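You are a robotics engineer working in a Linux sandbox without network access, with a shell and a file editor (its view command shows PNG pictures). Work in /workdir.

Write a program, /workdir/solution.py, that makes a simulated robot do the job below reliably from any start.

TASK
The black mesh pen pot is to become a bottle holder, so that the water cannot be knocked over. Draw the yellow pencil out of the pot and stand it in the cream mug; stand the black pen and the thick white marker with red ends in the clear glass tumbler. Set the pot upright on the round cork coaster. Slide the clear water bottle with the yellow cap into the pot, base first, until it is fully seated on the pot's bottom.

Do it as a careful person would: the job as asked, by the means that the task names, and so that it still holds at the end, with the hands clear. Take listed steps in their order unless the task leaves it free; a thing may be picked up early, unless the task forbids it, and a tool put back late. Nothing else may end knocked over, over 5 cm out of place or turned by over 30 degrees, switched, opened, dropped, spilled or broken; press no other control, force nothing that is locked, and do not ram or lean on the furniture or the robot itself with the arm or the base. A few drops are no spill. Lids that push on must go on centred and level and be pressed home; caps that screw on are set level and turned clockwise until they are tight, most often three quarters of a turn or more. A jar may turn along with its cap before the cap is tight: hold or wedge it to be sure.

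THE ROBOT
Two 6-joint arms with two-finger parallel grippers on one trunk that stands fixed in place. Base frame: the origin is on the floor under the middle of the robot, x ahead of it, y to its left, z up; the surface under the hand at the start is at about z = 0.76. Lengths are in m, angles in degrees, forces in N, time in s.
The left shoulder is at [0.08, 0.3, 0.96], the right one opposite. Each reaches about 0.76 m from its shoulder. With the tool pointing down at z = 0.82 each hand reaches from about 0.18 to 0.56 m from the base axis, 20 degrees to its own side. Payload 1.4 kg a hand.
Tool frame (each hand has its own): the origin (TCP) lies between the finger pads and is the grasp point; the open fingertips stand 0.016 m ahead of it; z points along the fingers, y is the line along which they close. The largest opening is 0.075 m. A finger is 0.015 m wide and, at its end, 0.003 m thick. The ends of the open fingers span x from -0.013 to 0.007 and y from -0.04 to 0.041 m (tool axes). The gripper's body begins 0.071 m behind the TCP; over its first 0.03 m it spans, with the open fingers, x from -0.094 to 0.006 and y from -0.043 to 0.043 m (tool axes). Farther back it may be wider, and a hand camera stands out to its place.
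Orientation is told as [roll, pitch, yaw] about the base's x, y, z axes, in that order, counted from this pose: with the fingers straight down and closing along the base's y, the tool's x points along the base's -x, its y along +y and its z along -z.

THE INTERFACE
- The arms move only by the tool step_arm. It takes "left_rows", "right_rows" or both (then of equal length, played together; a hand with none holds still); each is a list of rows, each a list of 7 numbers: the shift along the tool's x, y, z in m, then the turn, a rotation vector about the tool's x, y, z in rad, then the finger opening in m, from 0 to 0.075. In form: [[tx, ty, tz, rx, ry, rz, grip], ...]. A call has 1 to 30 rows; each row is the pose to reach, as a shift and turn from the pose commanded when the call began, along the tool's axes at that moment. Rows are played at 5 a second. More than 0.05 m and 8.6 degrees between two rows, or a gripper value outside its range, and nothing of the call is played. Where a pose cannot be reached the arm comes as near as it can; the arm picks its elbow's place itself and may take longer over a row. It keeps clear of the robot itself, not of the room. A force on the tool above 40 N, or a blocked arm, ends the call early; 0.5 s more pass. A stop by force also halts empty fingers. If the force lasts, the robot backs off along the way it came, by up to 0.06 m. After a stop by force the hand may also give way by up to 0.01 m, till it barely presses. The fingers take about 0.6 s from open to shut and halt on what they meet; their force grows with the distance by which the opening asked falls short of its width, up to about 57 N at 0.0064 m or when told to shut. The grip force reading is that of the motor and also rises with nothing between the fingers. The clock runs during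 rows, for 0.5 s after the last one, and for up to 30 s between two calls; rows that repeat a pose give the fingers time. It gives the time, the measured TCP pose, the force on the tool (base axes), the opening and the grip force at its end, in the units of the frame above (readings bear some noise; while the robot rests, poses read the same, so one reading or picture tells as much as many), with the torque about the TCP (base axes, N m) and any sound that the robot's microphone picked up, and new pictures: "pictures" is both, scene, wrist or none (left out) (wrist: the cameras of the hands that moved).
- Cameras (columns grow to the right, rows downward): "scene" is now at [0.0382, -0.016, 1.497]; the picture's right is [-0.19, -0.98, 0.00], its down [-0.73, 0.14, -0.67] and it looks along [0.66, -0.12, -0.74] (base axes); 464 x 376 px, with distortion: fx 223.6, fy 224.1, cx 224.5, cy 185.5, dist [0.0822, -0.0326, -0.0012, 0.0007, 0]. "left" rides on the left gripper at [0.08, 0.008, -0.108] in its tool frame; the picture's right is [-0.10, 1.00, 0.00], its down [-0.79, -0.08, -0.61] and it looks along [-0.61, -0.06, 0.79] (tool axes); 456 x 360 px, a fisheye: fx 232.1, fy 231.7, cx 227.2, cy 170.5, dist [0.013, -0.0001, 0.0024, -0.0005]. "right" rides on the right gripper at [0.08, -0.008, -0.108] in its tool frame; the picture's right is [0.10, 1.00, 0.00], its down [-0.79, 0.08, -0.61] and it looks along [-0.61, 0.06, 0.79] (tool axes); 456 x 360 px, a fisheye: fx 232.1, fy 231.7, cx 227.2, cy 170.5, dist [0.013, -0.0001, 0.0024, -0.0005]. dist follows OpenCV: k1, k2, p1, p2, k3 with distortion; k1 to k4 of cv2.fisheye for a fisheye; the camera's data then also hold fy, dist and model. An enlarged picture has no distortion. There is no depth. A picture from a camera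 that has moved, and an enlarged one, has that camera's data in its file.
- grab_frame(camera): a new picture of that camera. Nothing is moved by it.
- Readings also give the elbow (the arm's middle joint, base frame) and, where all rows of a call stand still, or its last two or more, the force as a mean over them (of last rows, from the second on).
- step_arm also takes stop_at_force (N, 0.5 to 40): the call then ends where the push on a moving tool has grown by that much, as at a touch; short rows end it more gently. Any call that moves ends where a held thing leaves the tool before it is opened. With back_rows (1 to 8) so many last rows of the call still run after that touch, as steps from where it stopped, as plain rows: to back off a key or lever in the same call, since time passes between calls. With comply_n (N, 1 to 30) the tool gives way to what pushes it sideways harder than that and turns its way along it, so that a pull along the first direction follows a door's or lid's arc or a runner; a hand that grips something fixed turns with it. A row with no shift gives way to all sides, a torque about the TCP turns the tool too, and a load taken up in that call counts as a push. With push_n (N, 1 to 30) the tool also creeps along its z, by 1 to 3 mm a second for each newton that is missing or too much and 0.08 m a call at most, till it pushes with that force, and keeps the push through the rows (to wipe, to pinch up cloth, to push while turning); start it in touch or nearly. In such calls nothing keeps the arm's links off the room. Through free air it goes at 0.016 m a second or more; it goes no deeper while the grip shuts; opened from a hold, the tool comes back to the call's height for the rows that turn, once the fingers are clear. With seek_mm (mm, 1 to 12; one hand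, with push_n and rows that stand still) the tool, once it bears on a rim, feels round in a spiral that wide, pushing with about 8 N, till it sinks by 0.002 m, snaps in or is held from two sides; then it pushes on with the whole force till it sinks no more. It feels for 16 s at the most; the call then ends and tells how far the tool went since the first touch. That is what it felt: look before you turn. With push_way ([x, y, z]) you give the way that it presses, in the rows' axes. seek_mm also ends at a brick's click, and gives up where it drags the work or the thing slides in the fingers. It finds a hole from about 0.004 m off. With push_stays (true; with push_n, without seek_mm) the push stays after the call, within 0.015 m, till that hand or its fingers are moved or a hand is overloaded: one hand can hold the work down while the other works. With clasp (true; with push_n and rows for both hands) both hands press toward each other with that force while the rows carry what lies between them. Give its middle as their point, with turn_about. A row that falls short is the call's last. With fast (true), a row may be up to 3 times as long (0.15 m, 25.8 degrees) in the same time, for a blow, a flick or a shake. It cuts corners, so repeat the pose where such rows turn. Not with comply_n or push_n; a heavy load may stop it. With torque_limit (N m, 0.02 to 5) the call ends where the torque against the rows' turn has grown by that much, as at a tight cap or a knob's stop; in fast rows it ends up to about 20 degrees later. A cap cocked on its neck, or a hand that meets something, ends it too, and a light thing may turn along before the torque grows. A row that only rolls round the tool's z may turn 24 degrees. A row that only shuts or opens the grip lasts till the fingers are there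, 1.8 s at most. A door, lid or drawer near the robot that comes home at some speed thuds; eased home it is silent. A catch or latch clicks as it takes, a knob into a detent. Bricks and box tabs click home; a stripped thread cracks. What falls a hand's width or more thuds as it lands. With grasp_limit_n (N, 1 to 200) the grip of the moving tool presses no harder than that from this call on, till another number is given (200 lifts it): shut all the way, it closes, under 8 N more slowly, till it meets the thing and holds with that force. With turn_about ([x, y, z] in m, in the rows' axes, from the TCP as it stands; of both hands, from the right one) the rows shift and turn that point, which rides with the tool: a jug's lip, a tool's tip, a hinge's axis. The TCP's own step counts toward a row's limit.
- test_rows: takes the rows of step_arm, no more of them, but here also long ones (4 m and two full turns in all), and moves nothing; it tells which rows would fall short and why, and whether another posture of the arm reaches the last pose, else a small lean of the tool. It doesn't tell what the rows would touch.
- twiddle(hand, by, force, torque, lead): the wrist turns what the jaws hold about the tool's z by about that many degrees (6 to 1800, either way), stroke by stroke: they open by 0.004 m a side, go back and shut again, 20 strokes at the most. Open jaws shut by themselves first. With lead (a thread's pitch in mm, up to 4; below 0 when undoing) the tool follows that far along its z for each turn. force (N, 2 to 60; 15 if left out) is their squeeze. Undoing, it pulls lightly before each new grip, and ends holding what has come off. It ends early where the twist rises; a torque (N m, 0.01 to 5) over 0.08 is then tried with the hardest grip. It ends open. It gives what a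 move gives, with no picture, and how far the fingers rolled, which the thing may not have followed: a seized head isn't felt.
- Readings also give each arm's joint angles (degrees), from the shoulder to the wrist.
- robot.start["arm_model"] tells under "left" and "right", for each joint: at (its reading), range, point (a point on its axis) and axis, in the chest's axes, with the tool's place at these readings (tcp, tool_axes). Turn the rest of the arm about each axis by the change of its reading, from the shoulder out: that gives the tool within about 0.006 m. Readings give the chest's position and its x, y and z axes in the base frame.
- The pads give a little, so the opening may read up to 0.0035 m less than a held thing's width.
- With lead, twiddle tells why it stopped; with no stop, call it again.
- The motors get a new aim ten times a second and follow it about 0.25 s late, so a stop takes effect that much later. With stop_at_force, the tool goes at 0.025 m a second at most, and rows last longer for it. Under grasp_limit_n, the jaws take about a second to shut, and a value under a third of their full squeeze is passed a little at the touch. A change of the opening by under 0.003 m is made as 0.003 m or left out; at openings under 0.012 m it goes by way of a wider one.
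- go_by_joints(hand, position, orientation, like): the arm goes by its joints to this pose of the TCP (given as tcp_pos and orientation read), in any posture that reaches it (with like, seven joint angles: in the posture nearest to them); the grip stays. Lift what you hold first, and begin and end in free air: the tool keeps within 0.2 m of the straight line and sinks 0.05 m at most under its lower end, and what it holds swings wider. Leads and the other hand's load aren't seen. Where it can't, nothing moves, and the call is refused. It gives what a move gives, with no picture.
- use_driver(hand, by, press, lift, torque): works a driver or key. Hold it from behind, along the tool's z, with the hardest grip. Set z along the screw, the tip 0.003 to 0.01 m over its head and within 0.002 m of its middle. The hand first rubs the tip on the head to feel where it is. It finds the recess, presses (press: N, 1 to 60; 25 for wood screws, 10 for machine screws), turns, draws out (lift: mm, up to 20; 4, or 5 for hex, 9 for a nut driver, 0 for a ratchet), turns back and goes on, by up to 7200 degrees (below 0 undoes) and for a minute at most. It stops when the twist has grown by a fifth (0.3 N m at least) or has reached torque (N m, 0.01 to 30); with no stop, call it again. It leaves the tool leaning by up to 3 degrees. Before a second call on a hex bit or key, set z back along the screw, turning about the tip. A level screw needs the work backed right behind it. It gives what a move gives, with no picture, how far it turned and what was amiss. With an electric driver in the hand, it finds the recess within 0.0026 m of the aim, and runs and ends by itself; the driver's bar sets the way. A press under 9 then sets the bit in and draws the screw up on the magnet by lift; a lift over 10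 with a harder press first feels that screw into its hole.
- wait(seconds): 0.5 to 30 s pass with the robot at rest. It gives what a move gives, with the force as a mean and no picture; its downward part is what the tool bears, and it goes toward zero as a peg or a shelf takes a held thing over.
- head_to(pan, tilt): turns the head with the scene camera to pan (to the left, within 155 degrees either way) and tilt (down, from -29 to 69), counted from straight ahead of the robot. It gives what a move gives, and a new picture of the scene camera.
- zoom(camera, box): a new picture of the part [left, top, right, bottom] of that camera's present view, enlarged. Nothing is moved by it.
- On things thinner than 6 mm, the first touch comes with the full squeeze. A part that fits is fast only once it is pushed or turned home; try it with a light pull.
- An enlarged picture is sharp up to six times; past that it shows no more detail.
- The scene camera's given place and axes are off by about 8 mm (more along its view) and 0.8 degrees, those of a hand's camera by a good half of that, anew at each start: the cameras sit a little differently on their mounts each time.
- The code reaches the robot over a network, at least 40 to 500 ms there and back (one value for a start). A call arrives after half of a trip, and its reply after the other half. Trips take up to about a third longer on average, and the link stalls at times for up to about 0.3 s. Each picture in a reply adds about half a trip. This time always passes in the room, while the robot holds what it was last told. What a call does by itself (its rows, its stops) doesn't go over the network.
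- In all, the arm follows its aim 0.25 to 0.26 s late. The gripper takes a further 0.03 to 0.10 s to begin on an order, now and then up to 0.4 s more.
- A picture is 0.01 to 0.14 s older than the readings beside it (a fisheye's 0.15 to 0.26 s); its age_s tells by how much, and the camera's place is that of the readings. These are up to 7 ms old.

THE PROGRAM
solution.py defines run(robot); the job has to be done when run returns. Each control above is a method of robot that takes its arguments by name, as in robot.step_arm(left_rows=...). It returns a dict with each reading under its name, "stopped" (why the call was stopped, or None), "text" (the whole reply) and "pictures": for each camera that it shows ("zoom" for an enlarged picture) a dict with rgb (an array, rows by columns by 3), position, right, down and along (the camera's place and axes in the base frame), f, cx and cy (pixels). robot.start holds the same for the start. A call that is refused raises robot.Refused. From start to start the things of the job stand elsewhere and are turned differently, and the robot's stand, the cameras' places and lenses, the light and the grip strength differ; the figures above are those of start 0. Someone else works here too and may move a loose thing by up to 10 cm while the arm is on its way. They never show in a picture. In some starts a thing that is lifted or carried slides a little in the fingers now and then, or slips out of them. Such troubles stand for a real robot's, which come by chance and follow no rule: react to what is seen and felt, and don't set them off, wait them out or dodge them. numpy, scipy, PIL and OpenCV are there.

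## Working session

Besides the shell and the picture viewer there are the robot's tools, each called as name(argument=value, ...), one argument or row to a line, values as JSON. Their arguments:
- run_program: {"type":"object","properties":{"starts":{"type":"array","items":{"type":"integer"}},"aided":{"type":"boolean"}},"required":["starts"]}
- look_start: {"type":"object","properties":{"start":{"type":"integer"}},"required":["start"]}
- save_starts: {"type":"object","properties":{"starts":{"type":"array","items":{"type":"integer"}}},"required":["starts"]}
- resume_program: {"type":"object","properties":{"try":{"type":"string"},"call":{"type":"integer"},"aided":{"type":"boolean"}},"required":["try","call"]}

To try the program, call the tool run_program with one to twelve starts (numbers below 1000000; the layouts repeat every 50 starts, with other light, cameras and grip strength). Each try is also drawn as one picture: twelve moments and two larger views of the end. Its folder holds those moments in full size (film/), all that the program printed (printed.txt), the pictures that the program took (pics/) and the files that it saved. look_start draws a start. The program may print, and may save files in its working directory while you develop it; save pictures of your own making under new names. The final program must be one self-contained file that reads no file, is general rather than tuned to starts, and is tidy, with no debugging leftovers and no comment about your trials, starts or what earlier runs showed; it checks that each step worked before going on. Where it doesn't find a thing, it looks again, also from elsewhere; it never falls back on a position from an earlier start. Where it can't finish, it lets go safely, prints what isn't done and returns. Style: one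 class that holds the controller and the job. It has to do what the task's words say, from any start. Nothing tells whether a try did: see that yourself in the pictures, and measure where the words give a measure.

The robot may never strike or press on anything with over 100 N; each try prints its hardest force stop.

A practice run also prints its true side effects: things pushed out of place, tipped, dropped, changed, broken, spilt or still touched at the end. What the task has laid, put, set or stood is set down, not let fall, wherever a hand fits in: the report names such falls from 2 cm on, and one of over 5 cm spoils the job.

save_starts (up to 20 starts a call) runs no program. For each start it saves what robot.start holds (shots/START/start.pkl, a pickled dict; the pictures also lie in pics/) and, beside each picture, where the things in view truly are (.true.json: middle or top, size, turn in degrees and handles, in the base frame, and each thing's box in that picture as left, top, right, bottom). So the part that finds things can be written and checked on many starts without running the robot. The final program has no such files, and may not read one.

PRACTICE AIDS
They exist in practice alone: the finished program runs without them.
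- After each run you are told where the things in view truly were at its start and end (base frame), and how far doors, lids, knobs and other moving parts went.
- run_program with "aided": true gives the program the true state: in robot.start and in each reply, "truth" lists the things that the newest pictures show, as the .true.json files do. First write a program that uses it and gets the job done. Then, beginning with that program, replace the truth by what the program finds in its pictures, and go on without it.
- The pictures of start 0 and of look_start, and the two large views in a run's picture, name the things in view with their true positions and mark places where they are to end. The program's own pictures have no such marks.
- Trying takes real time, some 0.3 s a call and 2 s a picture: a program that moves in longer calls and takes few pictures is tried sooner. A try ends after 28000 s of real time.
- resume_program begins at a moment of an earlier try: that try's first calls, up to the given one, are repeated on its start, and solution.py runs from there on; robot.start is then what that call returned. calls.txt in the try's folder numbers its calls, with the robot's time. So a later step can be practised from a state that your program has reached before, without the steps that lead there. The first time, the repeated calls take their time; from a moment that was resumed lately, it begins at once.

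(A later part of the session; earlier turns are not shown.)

run_program(
  starts=[30,31,32,33,34,35,36,37,38,39,21],
  aided=true,
)

```text
start 30: the program ran to its end; ended at 556 s after 328 calls; force stops 0; side effects: none; picture: runs/029_start30/film.png
truly, at the start (base frame, m): pencil middle [0.451, 0.036, 0.849], turned 101.0 degrees; mug middle [0.554, 0.225, 0.807], turned 15.0 degrees; marker pen middle [0.459, 0.076, 0.831], turned -33.0 degrees; tumbler middle [0.6, 0.047, 0.806], turned 32.0 degrees; pen middle [0.471, 0.057, 0.835], turned 156.0 degrees; pen pot middle [0.445, 0.067, 0.809], turned -140.0 degrees; coaster middle [0.588, -0.226, 0.763], turned 82.0 degrees; water bottle middle [0.481, -0.337, 0.866], turned -172.0 degrees; control key middle [0.417, -0.639, 0.785], slid to -0.0 (shut 0.0, open 0.004); caps lock key middle [0.455, -0.636, 0.788], slid to -0.0 (shut 0.0, open 0.004); shift key middle [0.437, -0.645, 0.787], slid to -0.0 (shut 0.0, open 0.004); tab key middle [0.473, -0.63, 0.79], slid to -0.0 (shut 0.0, open 0.004); backtick key middle [0.49, -0.621, 0.792], slid to -0.0 (shut 0.0, open 0.004); escape key middle [0.514, -0.616, 0.795], slid to -0.0 (shut 0.0, open 0.004); meta key middle [0.422, -0.662, 0.785], slid to -0.0 (shut 0.0, open 0.004); one key middle [0.494, -0.64, 0.792], slid to -0.0 (shut 0.0, open 0.004)
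truly, at the end (base frame, m): pencil middle [0.54, 0.189, 0.851], turned 89.0 degrees; mug middle [0.554, 0.225, 0.807], turned 15.0 degrees; marker pen middle [0.582, 0.03, 0.84], turned 39.0 degrees; tumbler middle [0.6, 0.047, 0.806], turned 32.0 degrees; pen middle [0.626, 0.062, 0.841], turned -159.0 degrees; pen pot middle [0.59, -0.216, 0.815], turned -151.0 degrees; coaster middle [0.589, -0.225, 0.763], turned 82.0 degrees; water bottle middle [0.591, -0.218, 0.876], turned -176.0 degrees; lid middle [0.591, -0.218, 0.98], turned -176.0 degrees
truly, parts that move: control key slides from 0 (shut) to 4 (open) mm: -0 at the start, -0 to -0 on the way, -0 at the end; caps lock key slides from 0 (shut) to 4 (open) mm: -0 at the start, -0 to -0 on the way, -0 at the end; shift key slides from 0 (shut) to 4 (open) mm: -0 at the start, -0 to -0 on the way, -0 at the end; tab key slides from 0 (shut) to 4 (open) mm: -0 at the start, -0 to -0 on the way, -0 at the end; backtick key slides from 0 (shut) to 4 (open) mm: -0 at the start, -0 to -0 on the way, -0 at the end; escape key slides from 0 (shut) to 4 (open) mm: -0 at the start, -0 to -0 on the way, -0 at the end; meta key slides from 0 (shut) to 4 (open) mm: -0 at the start, -0 to -0 on the way, -0 at the end; one key slides from 0 (shut) to 4 (open) mm: -0 at the start, -0 to -0 on the way, -0 at the end
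The job is done.

start 31: the program ran to its end; ended at 536 s after 338 calls; force stops 0; side effects: none; picture: runs/029_start31/film.png
truly, at the start (base frame, m): pencil middle [0.528, 0.005, 0.849], turned 172.0 degrees; mug middle [0.596, 0.195, 0.807], turned -37.0 degrees; marker pen middle [0.492, 0.025, 0.831], turned 38.0 degrees; tumbler middle [0.643, 0.02, 0.806], turned 90.0 degrees; pen middle [0.514, 0.031, 0.835], turned -133.0 degrees; pen pot middle [0.496, 0.009, 0.809], turned -68.0 degrees; coaster middle [0.669, -0.181, 0.763], turned 155.0 degrees; water bottle middle [0.493, -0.252, 0.866], turned -70.0 degrees; lid middle [0.493, -0.252, 0.97], turned -70.0 degrees; control key middle [0.467, -0.639, 0.785], slid to -0.0 (shut 0.0, open 0.004); shift key middle [0.487, -0.645, 0.787], slid to -0.0 (shut 0.0, open 0.004); caps lock key middle [0.505, -0.636, 0.788], slid to -0.0 (shut 0.0, open 0.004); tab key middle [0.523, -0.63, 0.79], slid to -0.0 (shut 0.0, open 0.004); backtick key middle [0.54, -0.621, 0.792], slid to -0.0 (shut 0.0, open 0.004); meta key middle [0.472, -0.662, 0.785], slid to -0.0 (shut 0.0, open 0.004); escape key middle [0.564, -0.616, 0.795], slid to -0.0 (shut 0.0, open 0.004)
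truly, at the end (base frame, m): pencil middle [0.588, 0.176, 0.851], turned 102.0 degrees; mug middle [0.596, 0.195, 0.807], turned -37.0 degrees; marker pen middle [0.623, 0.004, 0.839], turned 38.0 degrees; tumbler middle [0.643, 0.02, 0.806], turned 90.0 degrees; pen middle [0.668, 0.04, 0.842], turned -130.0 degrees; pen pot middle [0.673, -0.179, 0.815], turned -121.0 degrees; coaster middle [0.67, -0.181, 0.763], turned 156.0 degrees; water bottle middle [0.673, -0.178, 0.876], turned -69.0 degrees; lid middle [0.673, -0.178, 0.98], turned -69.0 degrees
truly, parts that move: control key slides from 0 (shut) to 4 (open) mm: -0 at the start, -0 to -0 on the way, -0 at the end; shift key slides from 0 (shut) to 4 (open) mm: -0 at the start, -0 to -0 on the way, -0 at the end; caps lock key slides from 0 (shut) to 4 (open) mm: -0 at the start, -0 to -0 on the way, -0 at the end; tab key slides from 0 (shut) to 4 (open) mm: -0 at the start, -0 to -0 on the way, -0 at the end; backtick key slides from 0 (shut) to 4 (open) mm: -0 at the start, -0 to -0 on the way, -0 at the end; meta key slides from 0 (shut) to 4 (open) mm: -0 at the start, -0 to -0 on the way, -0 at the end; escape key slides from 0 (shut) to 4 (open) mm: -0 at the start, -0 to -0 on the way, -0 at the end; one key slides from 0 (shut) to 4 (open) mm: -0 at the start, -0 to -0 on the way, -0 at the end
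The job is done.

start 32: the program ran to its end; ended at 484 s after 336 calls; force stops 0; side effects: none; picture: runs/029_start32/film.png
truly, at the start (base frame, m): pencil middle [0.52, -0.018, 0.849], turned -88.0 degrees; mug middle [0.554, 0.335, 0.807], turned -86.0 degrees; marker pen middle [0.506, -0.057, 0.831], turned 138.0 degrees; tumbler middle [0.701, 0.109, 0.806], turned 103.0 degrees; pen middle [0.497, -0.036, 0.835], turned -33.0 degrees; pen pot middle [0.521, -0.05, 0.809], turned 31.0 degrees; coaster middle [0.675, -0.06, 0.763], turned -13.0 degrees; water bottle middle [0.637, -0.18, 0.866], turned 113.0 degrees; lid middle [0.637, -0.18, 0.97], turned 113.0 degrees; control key middle [0.467, -0.589, 0.785], slid to -0.0 (shut 0.0, open 0.004); backtick key middle [0.54, -0.571, 0.792], slid to -0.0 (shut 0.0, open 0.004); caps lock key middle [0.505, -0.586, 0.788], slid to -0.0 (shut 0.0, open 0.004); tab key middle [0.523, -0.58, 0.79], slid to -0.0 (shut 0.0, open 0.004); shift key middle [0.487, -0.595, 0.787], slid to -0.0 (shut 0.0, open 0.004); escape key middle [0.564, -0.566, 0.795], slid to -0.0 (shut 0.0, open 0.004); meta key middle [0.472, -0.612, 0.785], slid to -0.0 (shut 0.0, open 0.004)
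truly, at the end (base frame, m): pencil middle [0.557, 0.322, 0.851], turned 99.0 degrees; mug middle [0.554, 0.335, 0.807], turned -86.0 degrees; marker pen middle [0.7, 0.133, 0.84], turned -88.0 degrees; tumbler middle [0.701, 0.109, 0.806], turned 103.0 degrees; pen middle [0.675, 0.11, 0.837], turned -5.0 degrees; pen pot middle [0.679, -0.059, 0.815], turned 42.0 degrees; coaster middle [0.675, -0.06, 0.763], turned -13.0 degrees; water bottle middle [0.68, -0.056, 0.876], turned 140.0 degrees; backtick key middle [0.54, -0.571, 0.792], slid to -0.0 (shut 0.0, open 0.004)
truly, parts that move: control key slides from 0 (shut) to 4 (open) mm: -0 at the start, -0 to -0 on the way, -0 at the end; backtick key slides from 0 (shut) to 4 (open) mm: -0 at the start, -0 to -0 on the way, -0 at the end; caps lock key slides from 0 (shut) to 4 (open) mm: -0 at the start, -0 to -0 on the way, -0 at the end; tab key slides from 0 (shut) to 4 (open) mm: -0 at the start, -0 to -0 on the way, -0 at the end; shift key slides from 0 (shut) to 4 (open) mm: -0 at the start, -0 to -0 on the way, -0 at the end; escape key slides from 0 (shut) to 4 (open) mm: -0 at the start, -0 to -0 on the way, -0 at the end; meta key slides from 0 (shut) to 4 (open) mm: -0 at the start, -0 to -0 on the way, -0 at the end; one key slides from 0 (shut) to 4 (open) mm: -0 at the start, -0 to -0 on the way, -0 at the end
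The job is done.

start 33: the program ran to its end; ended at 698 s after 467 calls; force stops 0; side effects: none; picture: runs/029_start33/film.png
truly, at the start (base frame, m): pencil middle [0.459, -0.044, 0.849], turned 126.0 degrees; mug middle [0.462, 0.314, 0.807], turned -126.0 degrees; marker pen middle [0.45, -0.004, 0.831], turned -9.0 degrees; tumbler middle [0.478, 0.125, 0.806], turned -125.0 degrees; pen middle [0.469, -0.016, 0.835], turned -179.0 degrees; pen pot middle [0.441, -0.018, 0.809], turned -115.0 degrees; coaster middle [0.633, -0.042, 0.763], turned -144.0 degrees; water bottle middle [0.494, -0.141, 0.866], turned -110.0 degrees; lid middle [0.494, -0.141, 0.97], turned -110.0 degrees; backtick key middle [0.49, -0.571, 0.792], slid to -0.0 (shut 0.0, open 0.004); escape key middle [0.514, -0.566, 0.795], slid to -0.0 (shut 0.0, open 0.004); tab key middle [0.473, -0.58, 0.79], slid to -0.0 (shut 0.0, open 0.004); control key middle [0.417, -0.589, 0.785], slid to -0.0 (shut 0.0, open 0.004); caps lock key middle [0.455, -0.586, 0.788], slid to -0.0 (shut 0.0, open 0.004); shift key middle [0.437, -0.595, 0.787], slid to -0.0 (shut 0.0, open 0.004); one key middle [0.494, -0.59, 0.792], slid to -0.0 (shut 0.0, open 0.004)
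truly, at the end (base frame, m): pencil middle [0.459, -0.044, 0.849], turned 126.0 degrees; mug middle [0.462, 0.314, 0.807], turned -126.0 degrees; marker pen middle [0.45, -0.004, 0.831], turned -9.0 degrees; tumbler middle [0.478, 0.125, 0.806], turned -125.0 degrees; pen middle [0.469, -0.016, 0.835], turned -179.0 degrees; pen pot middle [0.441, -0.018, 0.809], turned -115.0 degrees; coaster middle [0.633, -0.042, 0.763], turned -144.0 degrees; water bottle middle [0.494, -0.141, 0.866], turned -110.0 degrees; lid middle [0.494, -0.141, 0.97], turned -110.0 degrees; control key middle [0.417, -0.589, 0.785], slid to -0.0 (shut 0.0, open 0.004); shift key middle [0.437, -0.595, 0.787], slid to -0.0 (shut 0.0, open 0.004); meta key middle [0.422, -0.612, 0.785], slid to -0.0 (shut 0.0, open 0.004); a key middle [0.46, -0.612, 0.788], slid to -0.0 (shut 0.0, open 0.004); z key middle [0.444, -0.625, 0.787], slid to -0.0 (shut 0.0, open 0.004)
truly, parts that move: backtick key slides from 0 (shut) to 4 (open) mm: -0 at the start, -0 to -0 on the way, -0 at the end; escape key slides from 0 (shut) to 4 (open) mm: -0 at the start, -0 to -0 on the way, -0 at the end; tab key slides from 0 (shut) to 4 (open) mm: -0 at the start, -0 to -0 on the way, -0 at the end; control key slides from 0 (shut) to 4 (open) mm: -0 at the start, -0 to -0 on the way, -0 at the end; caps lock key slides from 0 (shut) to 4 (open) mm: -0 at the start, -0 to -0 on the way, -0 at the end; shift key slides from 0 (shut) to 4 (open) mm: -0 at the start, -0 to -0 on the way, -0 at the end; one key slides from 0 (shut) to 4 (open) mm: -0 at the start, -0 to -0 on the way, -0 at the end; monitor power button slides from 0 (shut) to 2 (open) mm: -0 at the start, -0 to -0 on the way, -0 at the end
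Setback: the pencil was not found.
Setback: the pencil was not found.
Setback: the pencil was not found.
Setback: the pencil was not found.
Setback: the pencil was not found.
Setback: the pencil was not found.
Setback: the pencil was not found.
Setback: the pencil was not found.
Setback: the pencil was not found.
Setback: the pencil was not found.
Setback: the pencil was not found.
Setback: the pencil was not found.
Setback: the pencil was not found.
Setback: the pencil was not found.
Setback: the pencil was not found.
Setback: the pencil was not found.
Not done: the pencil is not in its place at the mug.
Not done: the pen is not in its place at the tumbler.
Not done: the marker is not in its place at the tumbler.
Not done: the pot is not in its place at the coaster.
Not done: the bottle is not in its place at the pot.

start 34: the program ran to its end; ended at 578 s after 365 calls; force stops 0; side effects: none; picture: runs/029_start34/film.png
truly, at the start (base frame, m): pencil middle [0.406, 0.103, 0.849], turned -128.0 degrees; mug middle [0.42, 0.254, 0.807], turned -105.0 degrees; marker pen middle [0.37, 0.083, 0.831], turned 97.0 degrees; tumbler middle [0.581, 0.233, 0.806], turned 67.0 degrees; pen middle [0.377, 0.105, 0.835], turned -73.0 degrees; pen pot middle [0.386, 0.078, 0.809], turned -9.0 degrees; coaster middle [0.568, 0.033, 0.763], turned 7.0 degrees; water bottle middle [0.462, -0.11, 0.866], turned 149.0 degrees; lid middle [0.462, -0.11, 0.97], turned 149.0 degrees; backtick key middle [0.44, -0.521, 0.792], slid to -0.0 (shut 0.0, open 0.004); escape key middle [0.464, -0.516, 0.795], slid to -0.0 (shut 0.0, open 0.004); tab key middle [0.423, -0.53, 0.79], slid to -0.0 (shut 0.0, open 0.004); caps lock key middle [0.405, -0.536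, 0.788], slid to -0.0 (shut 0.0, open 0.004); control key middle [0.367, -0.539, 0.785], slid to -0.0 (shut 0.0, open 0.004); one key middle [0.444, -0.54, 0.792], slid to -0.0 (shut 0.0, open 0.004); shift key middle [0.387, -0.545, 0.787], slid to -0.0 (shut 0.0, open 0.004)
truly, at the end (base frame, m): pencil middle [0.42, 0.253, 0.838], turned 82.0 degrees; mug middle [0.42, 0.254, 0.807], turned -105.0 degrees; marker pen middle [0.561, 0.214, 0.84], turned 47.0 degrees; tumbler middle [0.581, 0.233, 0.806], turned 67.0 degrees; pen middle [0.606, 0.249, 0.842], turned -145.0 degrees; pen pot middle [0.571, 0.033, 0.815], turned -8.0 degrees; coaster middle [0.569, 0.033, 0.763], turned 6.0 degrees; water bottle middle [0.574, 0.033, 0.876], turned 144.0 degrees; backtick key middle [0.44, -0.521, 0.792], slid to -0.0 (shut 0.0, open 0.004); control key middle [0.367, -0.539, 0.785], slid to -0.0 (shut 0.0, open 0.004); tab key middle [0.423, -0.53, 0.79], slid to -0.0 (shut 0.0, open 0.004); caps lock key middle [0.405, -0.536, 0.788], slid to -0.0 (shut 0.0, open 0.004); escape key middle [0.464, -0.516, 0.795], slid to -0.0 (shut 0.0, open 0.004); shift key middle [0.387, -0.545, 0.787], slid to -0.0 (shut 0.0, open 0.004); one key middle [0.444, -0.54, 0.792], slid to -0.0 (shut 0.0, open 0.004); meta key middle [0.372, -0.562, 0.785], slid to -0.0 (shut 0.0, open 0.004)
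truly, parts that move: backtick key slides from 0 (shut) to 4 (open) mm: -0 at the start, -0 to -0 on the way, -0 at the end; escape key slides from 0 (shut) to 4 (open) mm: -0 at the start, -0 to -0 on the way, -0 at the end; tab key slides from 0 (shut) to 4 (open) mm: -0 at the start, -0 to -0 on the way, -0 at the end; caps lock key slides from 0 (shut) to 4 (open) mm: -0 at the start, -0 to -0 on the way, -0 at the end; control key slides from 0 (shut) to 4 (open) mm: -0 at the start, -0 to -0 on the way, -0 at the end; one key slides from 0 (shut) to 4 (open) mm: -0 at the start, -0 to -0 on the way, -0 at the end; shift key slides from 0 (shut) to 4 (open) mm: -0 at the start, -0 to -0 on the way, -0 at the end; function one key slides from 0 (shut) to 4 (open) mm: -0 at the start, -0 to -0 on the way, -0 at the end
The job is done.

start 35: the program ran to its end; ended at 492 s after 340 calls; force stops 0; side effects: none; picture: runs/029_start35/film.png
truly, at the start (base frame, m): pencil middle [0.473, -0.039, 0.849], turned -60.0 degrees; mug middle [0.547, 0.256, 0.807], turned -121.0 degrees; marker pen middle [0.479, -0.08, 0.831], turned 166.0 degrees; tumbler middle [0.638, 0.013, 0.806], turned -169.0 degrees; pen middle [0.461, -0.066, 0.835], turned -5.0 degrees; pen pot middle [0.489, -0.067, 0.809], turned 59.0 degrees; coaster middle [0.594, -0.204, 0.763], turned -27.0 degrees; water bottle middle [0.523, -0.331, 0.866], turned 115.0 degrees; lid middle [0.523, -0.331, 0.97], turned 115.0 degrees; backtick key middle [0.49, -0.621, 0.792], slid to -0.0 (shut 0.0, open 0.004); escape key middle [0.514, -0.616, 0.795], slid to -0.0 (shut 0.0, open 0.004); tab key middle [0.473, -0.63, 0.79], slid to -0.0 (shut 0.0, open 0.004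); control key middle [0.417, -0.639, 0.785], slid to -0.0 (shut 0.0, open 0.004); caps lock key middle [0.455, -0.636, 0.788], slid to -0.0 (shut 0.0, open 0.004); shift key middle [0.437, -0.645, 0.787], slid to -0.0 (shut 0.0, open 0.004); one key middle [0.494, -0.64, 0.792], slid to -0.0 (shut 0.0, open 0.004)
truly, at the end (base frame, m): pencil middle [0.565, 0.241, 0.851], turned 98.0 degrees; mug middle [0.547, 0.256, 0.807], turned -121.0 degrees; marker pen middle [0.655, 0.03, 0.84], turned -138.0 degrees; tumbler middle [0.638, 0.013, 0.806], turned -169.0 degrees; pen middle [0.608, 0.014, 0.841], turned 0.0 degrees; pen pot middle [0.594, -0.2, 0.815], turned 57.0 degrees; coaster middle [0.595, -0.204, 0.763], turned -28.0 degrees; water bottle middle [0.594, -0.201, 0.876], turned 113.0 degrees; lid middle [0.594, -0.201, 0.98], turned 113.0 degrees; control key middle [0.417, -0.639, 0.785], slid to -0.0 (shut 0.0, open 0.004)
truly, parts that move: backtick key slides from 0 (shut) to 4 (open) mm: -0 at the start, -0 to -0 on the way, -0 at the end; escape key slides from 0 (shut) to 4 (open) mm: -0 at the start, -0 to -0 on the way, -0 at the end; tab key slides from 0 (shut) to 4 (open) mm: -0 at the start, -0 to -0 on the way, -0 at the end; control key slides from 0 (shut) to 4 (open) mm: -0 at the start, -0 to -0 on the way, -0 at the end; caps lock key slides from 0 (shut) to 4 (open) mm: -0 at the start, -0 to -0 on the way, -0 at the end; shift key slides from 0 (shut) to 4 (open) mm: -0 at the start, -0 to -0 on the way, -0 at the end; one key slides from 0 (shut) to 4 (open) mm: -0 at the start, -0 to -0 on the way, -0 at the end; monitor power button slides from 0 (shut) to 2 (open) mm: -0 at the start, -0 to -0 on the way, -0 at the end
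The job is done.

start 36: the program ran to its end; ended at 628 s after 330 calls; force stops 0; side effects: none; picture: runs/029_start36/film.png
truly, at the start (base frame, m): pencil middle [0.469, 0.018, 0.849], turned 49.0 degrees; mug middle [0.507, 0.214, 0.807], turned -49.0 degrees; marker pen middle [0.506, 0.036, 0.831], turned -86.0 degrees; tumbler middle [0.678, 0.225, 0.806], turned 78.0 degrees; pen middle [0.498, 0.015, 0.835], turned 104.0 degrees; pen pot middle [0.49, 0.042, 0.809], turned 168.0 degrees; coaster middle [0.68, -0.014, 0.763], turned -34.0 degrees; water bottle middle [0.602, -0.206, 0.866], turned 125.0 degrees; lid middle [0.602, -0.206, 0.97], turned 125.0 degrees; control key middle [0.467, -0.589, 0.785], slid to -0.0 (shut 0.0, open 0.004); backtick key middle [0.54, -0.571, 0.792], slid to -0.0 (shut 0.0, open 0.004); caps lock key middle [0.505, -0.586, 0.788], slid to -0.0 (shut 0.0, open 0.004); tab key middle [0.523, -0.58, 0.79], slid to -0.0 (shut 0.0, open 0.004); shift key middle [0.487, -0.595, 0.787], slid to -0.0 (shut 0.0, open 0.004); escape key middle [0.564, -0.566, 0.795], slid to -0.0 (shut 0.0, open 0.004); meta key middle [0.472, -0.612, 0.785], slid to -0.0 (shut 0.0, open 0.004)
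truly, at the end (base frame, m): pencil middle [0.472, 0.208, 0.851], turned 42.0 degrees; mug middle [0.507, 0.214, 0.807], turned -49.0 degrees; marker pen middle [0.663, 0.206, 0.84], turned 47.0 degrees; tumbler middle [0.678, 0.225, 0.806], turned 79.0 degrees; pen middle [0.702, 0.242, 0.842], turned -148.0 degrees; pen pot middle [0.68, -0.012, 0.815], turned 143.0 degrees; coaster middle [0.68, -0.014, 0.763], turned -34.0 degrees; water bottle middle [0.677, -0.009, 0.876], turned 142.0 degrees; tab key middle [0.523, -0.58, 0.79], slid to -0.0 (shut 0.0, open 0.004); backtick key middle [0.54, -0.571, 0.792], slid to -0.0 (shut 0.0, open 0.004); meta key middle [0.472, -0.612, 0.785], slid to -0.0 (shut 0.0, open 0.004)
truly, parts that move: control key slides from 0 (shut) to 4 (open) mm: -0 at the start, -0 to -0 on the way, -0 at the end; backtick key slides from 0 (shut) to 4 (open) mm: -0 at the start, -0 to -0 on the way, -0 at the end; caps lock key slides from 0 (shut) to 4 (open) mm: -0 at the start, -0 to -0 on the way, -0 at the end; tab key slides from 0 (shut) to 4 (open) mm: -0 at the start, -0 to -0 on the way, -0 at the end; shift key slides from 0 (shut) to 4 (open) mm: -0 at the start, -0 to -0 on the way, -0 at the end; escape key slides from 0 (shut) to 4 (open) mm: -0 at the start, -0 to -0 on the way, -0 at the end; meta key slides from 0 (shut) to 4 (open) mm: -0 at the start, -0 to -0 on the way, -0 at the end; one key slides from 0 (shut) to 4 (open) mm: -0 at the start, -0 to -0 on the way, -0 at the end
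The job is done.

start 37: the program ran to its end; ended at 471 s after 320 calls; force stops 0; side effects: none; picture: runs/029_start37/film.png
truly, at the start (base frame, m): pencil middle [0.41, 0.098, 0.849], turned -73.0 degrees; mug middle [0.563, 0.239, 0.807], turned 86.0 degrees; marker pen middle [0.406, 0.056, 0.831], turned 153.0 degrees; tumbler middle [0.564, 0.085, 0.806], turned 144.0 degrees; pen middle [0.392, 0.074, 0.835], turned -18.0 degrees; pen pot middle [0.419, 0.067, 0.809], turned 46.0 degrees; coaster middle [0.577, -0.111, 0.763], turned -50.0 degrees; water bottle middle [0.385, -0.086, 0.866], turned -19.0 degrees; lid middle [0.385, -0.086, 0.97], turned -19.0 degrees; escape key middle [0.464, -0.566, 0.795], slid to -0.0 (shut 0.0, open 0.004); backtick key middle [0.44, -0.571, 0.792], slid to -0.0 (shut 0.0, open 0.004); tab key middle [0.423, -0.58, 0.79], slid to -0.0 (shut 0.0, open 0.004); caps lock key middle [0.405, -0.586, 0.788], slid to -0.0 (shut 0.0, open 0.004); control key middle [0.367, -0.589, 0.785], slid to -0.0 (shut 0.0, open 0.004); one key middle [0.444, -0.59, 0.792], slid to -0.0 (shut 0.0, open 0.004); shift key middle [0.387, -0.595, 0.787], slid to -0.0 (shut 0.0, open 0.004)
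truly, at the end (base frame, m): pencil middle [0.535, 0.204, 0.851], turned 25.0 degrees; mug middle [0.563, 0.239, 0.807], turned 86.0 degrees; marker pen middle [0.59, 0.084, 0.84], turned 176.0 degrees; tumbler middle [0.564, 0.085, 0.806], turned 144.0 degrees; pen middle [0.534, 0.088, 0.841], turned -7.0 degrees; pen pot middle [0.579, -0.109, 0.815], turned 55.0 degrees; coaster middle [0.578, -0.111, 0.763], turned -50.0 degrees; water bottle middle [0.58, -0.107, 0.876], turned -2.0 degrees; lid middle [0.58, -0.107, 0.98], turned -2.0 degrees; control key middle [0.367, -0.589, 0.785], slid to -0.0 (shut 0.0, open 0.004); tab key middle [0.423, -0.58, 0.79], slid to -0.0 (shut 0.0, open 0.004); caps lock key middle [0.405, -0.586, 0.788], slid to -0.0 (shut 0.0, open 0.004); shift key middle [0.387, -0.595, 0.787], slid to -0.0 (shut 0.0, open 0.004); meta key middle [0.372, -0.612, 0.785], slid to -0.0 (shut 0.0, open 0.004); q key middle [0.428, -0.603, 0.79], slid to -0.0 (shut 0.0, open 0.004); a key middle [0.41, -0.612, 0.788], slid to -0.0 (shut 0.0, open 0.004)
truly, parts that move: escape key slides from 0 (shut) to 4 (open) mm: -0 at the start, -0 to -0 on the way, -0 at the end; backtick key slides from 0 (shut) to 4 (open) mm: -0 at the start, -0 to -0 on the way, -0 at the end; tab key slides from 0 (shut) to 4 (open) mm: -0 at the start, -0 to -0 on the way, -0 at the end; caps lock key slides from 0 (shut) to 4 (open) mm: -0 at the start, -0 to -0 on the way, -0 at the end; control key slides from 0 (shut) to 4 (open) mm: -0 at the start, -0 to -0 on the way, -0 at the end; one key slides from 0 (shut) to 4 (open) mm: -0 at the start, -0 to -0 on the way, -0 at the end; shift key slides from 0 (shut) to 4 (open) mm: -0 at the start, -0 to -0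 on the way, -0 at the end; function one key slides from 0 (shut) to 4 (open) mm: -0 at the start, -0 to -0 on the way, -0 at the end
The job is done.

start 38: the program ran to its end; ended at 459 s after 329 calls; force stops 0; side effects: none; picture: runs/029_start38/film.png
truly, at the start (base frame, m): pencil middle [0.426, 0.061, 0.849], turned 31.0 degrees; mug middle [0.46, 0.261, 0.807], turned 9.0 degrees; marker pen middle [0.466, 0.067, 0.831], turned -103.0 degrees; tumbler middle [0.654, 0.107, 0.806], turned -18.0 degrees; pen middle [0.452, 0.049, 0.835], turned 86.0 degrees; pen pot middle [0.453, 0.077, 0.809], turned 151.0 degrees; coaster middle [0.635, -0.043, 0.763], turned -100.0 degrees; water bottle middle [0.607, -0.157, 0.866], turned -159.0 degrees; lid middle [0.607, -0.157, 0.97], turned -160.0 degrees; backtick key middle [0.49, -0.571, 0.792], slid to -0.0 (shut 0.0, open 0.004); escape key middle [0.514, -0.566, 0.795], slid to -0.0 (shut 0.0, open 0.004); tab key middle [0.473, -0.58, 0.79], slid to -0.0 (shut 0.0, open 0.004); control key middle [0.417, -0.589, 0.785], slid to -0.0 (shut 0.0, open 0.004); caps lock key middle [0.455, -0.586, 0.788], slid to -0.0 (shut 0.0, open 0.004); shift key middle [0.437, -0.595, 0.787], slid to -0.0 (shut 0.0, open 0.004); one key middle [0.494, -0.59, 0.792], slid to -0.0 (shut 0.0, open 0.004)
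truly, at the end (base frame, m): pencil middle [0.416, 0.242, 0.851], turned 21.0 degrees; mug middle [0.46, 0.261, 0.807], turned 9.0 degrees; marker pen middle [0.678, 0.119, 0.839], turned -149.0 degrees; tumbler middle [0.654, 0.107, 0.806], turned -18.0 degrees; pen middle [0.634, 0.084, 0.841], turned 45.0 degrees; pen pot middle [0.635, -0.042, 0.815], turned 147.0 degrees; coaster middle [0.636, -0.043, 0.763], turned -100.0 degrees; water bottle middle [0.635, -0.04, 0.876], turned -152.0 degrees; control key middle [0.417, -0.589, 0.785], slid to -0.0 (shut 0.0, open 0.004); lid middle [0.635, -0.04, 0.98], turned -152.0 degrees; shift key middle [0.437, -0.595, 0.787], slid to -0.0 (shut 0.0, open 0.004); meta key middle [0.422, -0.612, 0.785], slid to -0.0 (shut 0.0, open 0.004)
truly, parts that move: backtick key slides from 0 (shut) to 4 (open) mm: -0 at the start, -0 to -0 on the way, -0 at the end; escape key slides from 0 (shut) to 4 (open) mm: -0 at the start, -0 to -0 on the way, -0 at the end; tab key slides from 0 (shut) to 4 (open) mm: -0 at the start, -0 to -0 on the way, -0 at the end; control key slides from 0 (shut) to 4 (open) mm: -0 at the start, -0 to -0 on the way, -0 at the end; caps lock key slides from 0 (shut) to 4 (open) mm: -0 at the start, -0 to -0 on the way, -0 at the end; shift key slides from 0 (shut) to 4 (open) mm: -0 at the start, -0 to -0 on the way, -0 at the end; one key slides from 0 (shut) to 4 (open) mm: -0 at the start, -0 to -0 on the way, -0 at the end; monitor power button slides from 0 (shut) to 2 (open) mm: -0 at the start, -0 to -0 on the way, -0 at the end
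The job is done.

start 39: the program ran to its end; ended at 512 s after 334 calls; force stops 0; side effects: none; picture: runs/029_start39/film.png
truly, at the start (base frame, m): pencil middle [0.431, 0.029, 0.849], turned 66.0 degrees; mug middle [0.563, 0.192, 0.807], turned -8.0 degrees; marker pen middle [0.461, 0.057, 0.831], turned -69.0 degrees; tumbler middle [0.571, 0.059, 0.806], turned -175.0 degrees; pen middle [0.459, 0.034, 0.835], turned 121.0 degrees; pen pot middle [0.444, 0.058, 0.809], turned -175.0 degrees; coaster middle [0.551, -0.068, 0.763], turned -52.0 degrees; water bottle middle [0.484, -0.267, 0.866], turned -7.0 degrees; lid middle [0.484, -0.267, 0.97], turned -7.0 degrees; control key middle [0.417, -0.639, 0.785], slid to -0.0 (shut 0.0, open 0.004); caps lock key middle [0.455, -0.636, 0.788], slid to -0.0 (shut 0.0, open 0.004); tab key middle [0.473, -0.63, 0.79], slid to -0.0 (shut 0.0, open 0.004); backtick key middle [0.49, -0.621, 0.792], slid to -0.0 (shut 0.0, open 0.004); shift key middle [0.437, -0.645, 0.787], slid to -0.0 (shut 0.0, open 0.004); escape key middle [0.514, -0.616, 0.795], slid to -0.0 (shut 0.0, open 0.004); meta key middle [0.422, -0.662, 0.785], slid to -0.0 (shut 0.0, open 0.004)
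truly, at the end (base frame, m): pencil middle [0.524, 0.173, 0.851], turned 51.0 degrees; mug middle [0.563, 0.192, 0.807], turned -8.0 degrees; marker pen middle [0.546, 0.06, 0.84], turned -6.0 degrees; tumbler middle [0.571, 0.059, 0.806], turned -175.0 degrees; pen middle [0.601, 0.06, 0.841], turned -176.0 degrees; pen pot middle [0.555, -0.065, 0.815], turned -168.0 degrees; coaster middle [0.552, -0.067, 0.763], turned -53.0 degrees; water bottle middle [0.554, -0.065, 0.876], turned -14.0 degrees; lid middle [0.554, -0.065, 0.98], turned -14.0 degrees; control key middle [0.417, -0.639, 0.785], slid to -0.0 (shut 0.0, open 0.004)
truly, parts that move: control key slides from 0 (shut) to 4 (open) mm: -0 at the start, -0 to -0 on the way, -0 at the end; caps lock key slides from 0 (shut) to 4 (open) mm: -0 at the start, -0 to -0 on the way, -0 at the end; tab key slides from 0 (shut) to 4 (open) mm: -0 at the start, -0 to -0 on the way, -0 at the end; backtick key slides from 0 (shut) to 4 (open) mm: -0 at the start, -0 to -0 on the way, -0 at the end; shift key slides from 0 (shut) to 4 (open) mm: -0 at the start, -0 to -0 on the way, -0 at the end; escape key slides from 0 (shut) to 4 (open) mm: -0 at the start, -0 to -0 on the way, -0 at the end; meta key slides from 0 (shut) to 4 (open) mm: -0 at the start, -0 to -0 on the way, -0 at the end; one key slides from 0 (shut) to 4 (open) mm: -0 at the start, -0 to -0 on the way, -0 at the end
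The job is done.

start 21: the program ran to its end; ended at 546 s after 350 calls; force stops 0; side effects: none; picture: runs/029_start21/film.png
truly, at the start (base frame, m): pencil middle [0.431, 0.065, 0.849], turned 11.0 degrees; mug middle [0.48, 0.211, 0.807], turned 54.0 degrees; marker pen middle [0.471, 0.057, 0.831], turned -124.0 degrees; tumbler middle [0.626, 0.143, 0.806], turned 169.0 degrees; pen middle [0.452, 0.045, 0.835], turned 66.0 degrees; pen pot middle [0.462, 0.071, 0.809], turned 130.0 degrees; coaster middle [0.618, 0.011, 0.763], turned -48.0 degrees; water bottle middle [0.433, -0.167, 0.866], turned 75.0 degrees; lid middle [0.433, -0.167, 0.97], turned 75.0 degrees; backtick key middle [0.49, -0.571, 0.792], slid to -0.0 (shut 0.0, open 0.004); escape key middle [0.514, -0.566, 0.795], slid to -0.0 (shut 0.0, open 0.004); tab key middle [0.473, -0.58, 0.79], slid to -0.0 (shut 0.0, open 0.004); control key middle [0.417, -0.589, 0.785], slid to -0.0 (shut 0.0, open 0.004); caps lock key middle [0.455, -0.586, 0.788], slid to -0.0 (shut 0.0, open 0.004); shift key middle [0.437, -0.595, 0.787], slid to -0.0 (shut 0.0, open 0.004); one key middle [0.494, -0.59, 0.792], slid to -0.0 (shut 0.0, open 0.004)
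truly, at the end (base frame, m): pencil middle [0.442, 0.182, 0.851], turned 13.0 degrees; mug middle [0.48, 0.211, 0.807], turned 54.0 degrees; marker pen middle [0.65, 0.153, 0.839], turned -156.0 degrees; tumbler middle [0.626, 0.143, 0.806], turned 169.0 degrees; pen middle [0.603, 0.123, 0.841], turned 29.0 degrees; pen pot middle [0.616, 0.013, 0.815], turned 120.0 degrees; coaster middle [0.617, 0.012, 0.763], turned -48.0 degrees; water bottle middle [0.619, 0.015, 0.876], turned 13.0 degrees; control key middle [0.417, -0.589, 0.785], slid to -0.0 (shut 0.0, open 0.004); caps lock key middle [0.455, -0.586, 0.788], slid to -0.0 (shut 0.0, open 0.004); shift key middle [0.437, -0.595, 0.787], slid to -0.0 (shut 0.0, open 0.004); meta key middle [0.422, -0.612, 0.785], slid to -0.0 (shut 0.0, open 0.004); lid middle [0.619, 0.015, 0.98], turned 13.0 degrees; a key middle [0.46, -0.612, 0.788], slid to -0.0 (shut 0.0, open 0.004); z key middle [0.444, -0.625, 0.787], slid to -0.0 (shut 0.0, open 0.004); alt key middle [0.426, -0.636, 0.785], slid to -0.0 (shut 0.0, open 0.004)
truly, parts that move: backtick key slides from 0 (shut) to 4 (open) mm: -0 at the start, -0 to -0 on the way, -0 at the end; escape key slides from 0 (shut) to 4 (open) mm: -0 at the start, -0 to -0 on the way, -0 at the end; tab key slides from 0 (shut) to 4 (open) mm: -0 at the start, -0 to -0 on the way, -0 at the end; control key slides from 0 (shut) to 4 (open) mm: -0 at the start, -0 to -0 on the way, -0 at the end; caps lock key slides from 0 (shut) to 4 (open) mm: -0 at the start, -0 to -0 on the way, -0 at the end; shift key slides from 0 (shut) to 4 (open) mm: -0 at the start, -0 to -0 on the way, -0 at the end; one key slides from 0 (shut) to 4 (open) mm: -0 at the start, -0 to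 -0 on the way, -0 at the end; monitor power button slides from 0 (shut) to 2 (open) mm: -0 at the start, -0 to -0 on the way, -0 at the end
The job is done.
```

```bash
cd /workdir && ls runs | tail -15 && grep -E 'stand|inside|MISS' runs/029_start33/dev.txt | head -40
```

```text
025_start27
026_start27
027_start27
028_start27
029_start21
029_start30
029_start31
029_start32
029_start33
029_start34
029_start35
029_start36
029_start37
029_start38
029_start39
[33 41/148s]   stand stand [807.4  38.9   0. ] tilt 0 q 2.09 1 107520
[33 41/150s]   stand bottle [ 497.9 -141.7    0. ] tilt 0 q 1.57 1 107520
[33 41/151s]   stand mug [474.6 332.1   0. ] tilt 0 q 1.65 1 107520
[33 41/152s]   stand pot [477.5 125.8   0. ] tilt 0 q 1.09 1 107520
[33 41/153s]   stand coaster [635.9 -40.5   0. ] tilt 0 q 1.65 1 107520
[33 41/153s]   stand tumbler [444.6 -20.    0. ] tilt 0 q 0.54 1 107520
[33 41/153s]   MISS tumbler
[37 41/184s]   stand tumbler [285.4 532.5   0. ] tilt 0 q 0.65 3 107520
[37 41/184s]   MISS tumbler
[37 41/186s]   inside pencil pot [469.6  95.4   3.3] tilt 9 q 0.25 3
[37 41/187s]   inside pencil mug [469.3 358.2  10. ] tilt 12 q 0.38 3
[37 41/187s]   MISS pencil
[37 41/188s]   inside marker pot [489.6 140.8   2.8] tilt 25 q 0.29 3
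[37 41/188s]   MISS marker
[37 41/189s]   inside pen pot [480.8 146.5   2.8] tilt 17 q 0.19 3
[37 41/189s]   MISS pen
[43 56/227s]   stand tumbler [287.1 532.5   0. ] tilt 0 q 0.51 5 107520
[43 56/227s]   MISS tumbler
[43 56/228s]   inside pencil pot [505.3 118.1   2.5] tilt 10 q 0.32 5
[43 56/229s]   inside pencil mug [466.  355.7  10.3] tilt 11 q 0.42 5
[43 56/229s]   MISS pencil
[43 56/230s]   inside marker pot [489.4 129.9   3.5] tilt 16 q 0.57 5
[43 56/230s]   MISS marker
[43 56/232s]   inside pen pot [483.2 147.6   3. ] tilt 17 q 0.17 5
[43 56/232s]   MISS pen
[49 68/268s]   stand tumbler [287.1 532.5   0. ] tilt 0 q 0.51 7 107520
[49 68/268s]   MISS tumbler
[49 68/270s]   inside pencil pot [505.2 115.9   1. ] tilt 13 q 0.27 7
[49 68/272s]   inside pencil mug [467.6 359.1  11.4] tilt 12 q 0.36 7
[49 68/272s]   MISS pencil
[49 68/273s]   inside marker pot [495.3 147.4   3.1] tilt 24 q 0.57 7
[49 68/273s]   MISS marker
[49 68/275s]   inside pen pot [485.4 143.3   3. ] tilt 15 q 0.20 7
[49 68/275s]   MISS pen
[59 82/308s]   stand stand [807.6  39.1   0. ] tilt 0 q 2.09 1 107520
[59 82/309s]   stand bottle [ 498.2 -141.7    0. ] tilt 0 q 1.56 1 107520
[59 82/309s]   stand mug [474.6 332.1   0. ] tilt 0 q 1.65 1 107520
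[59 82/311s]   stand pot [477.1 125.4   0. ] tilt 0 q 1.09 1 107520
[59 82/312s]   stand coaster [635.7 -40.7   0. ] tilt 0 q 1.65 1 107520
[59 82/312s]   stand tumbler [444.6 -20.    0. ] tilt 0 q 0.58 1 107520
```

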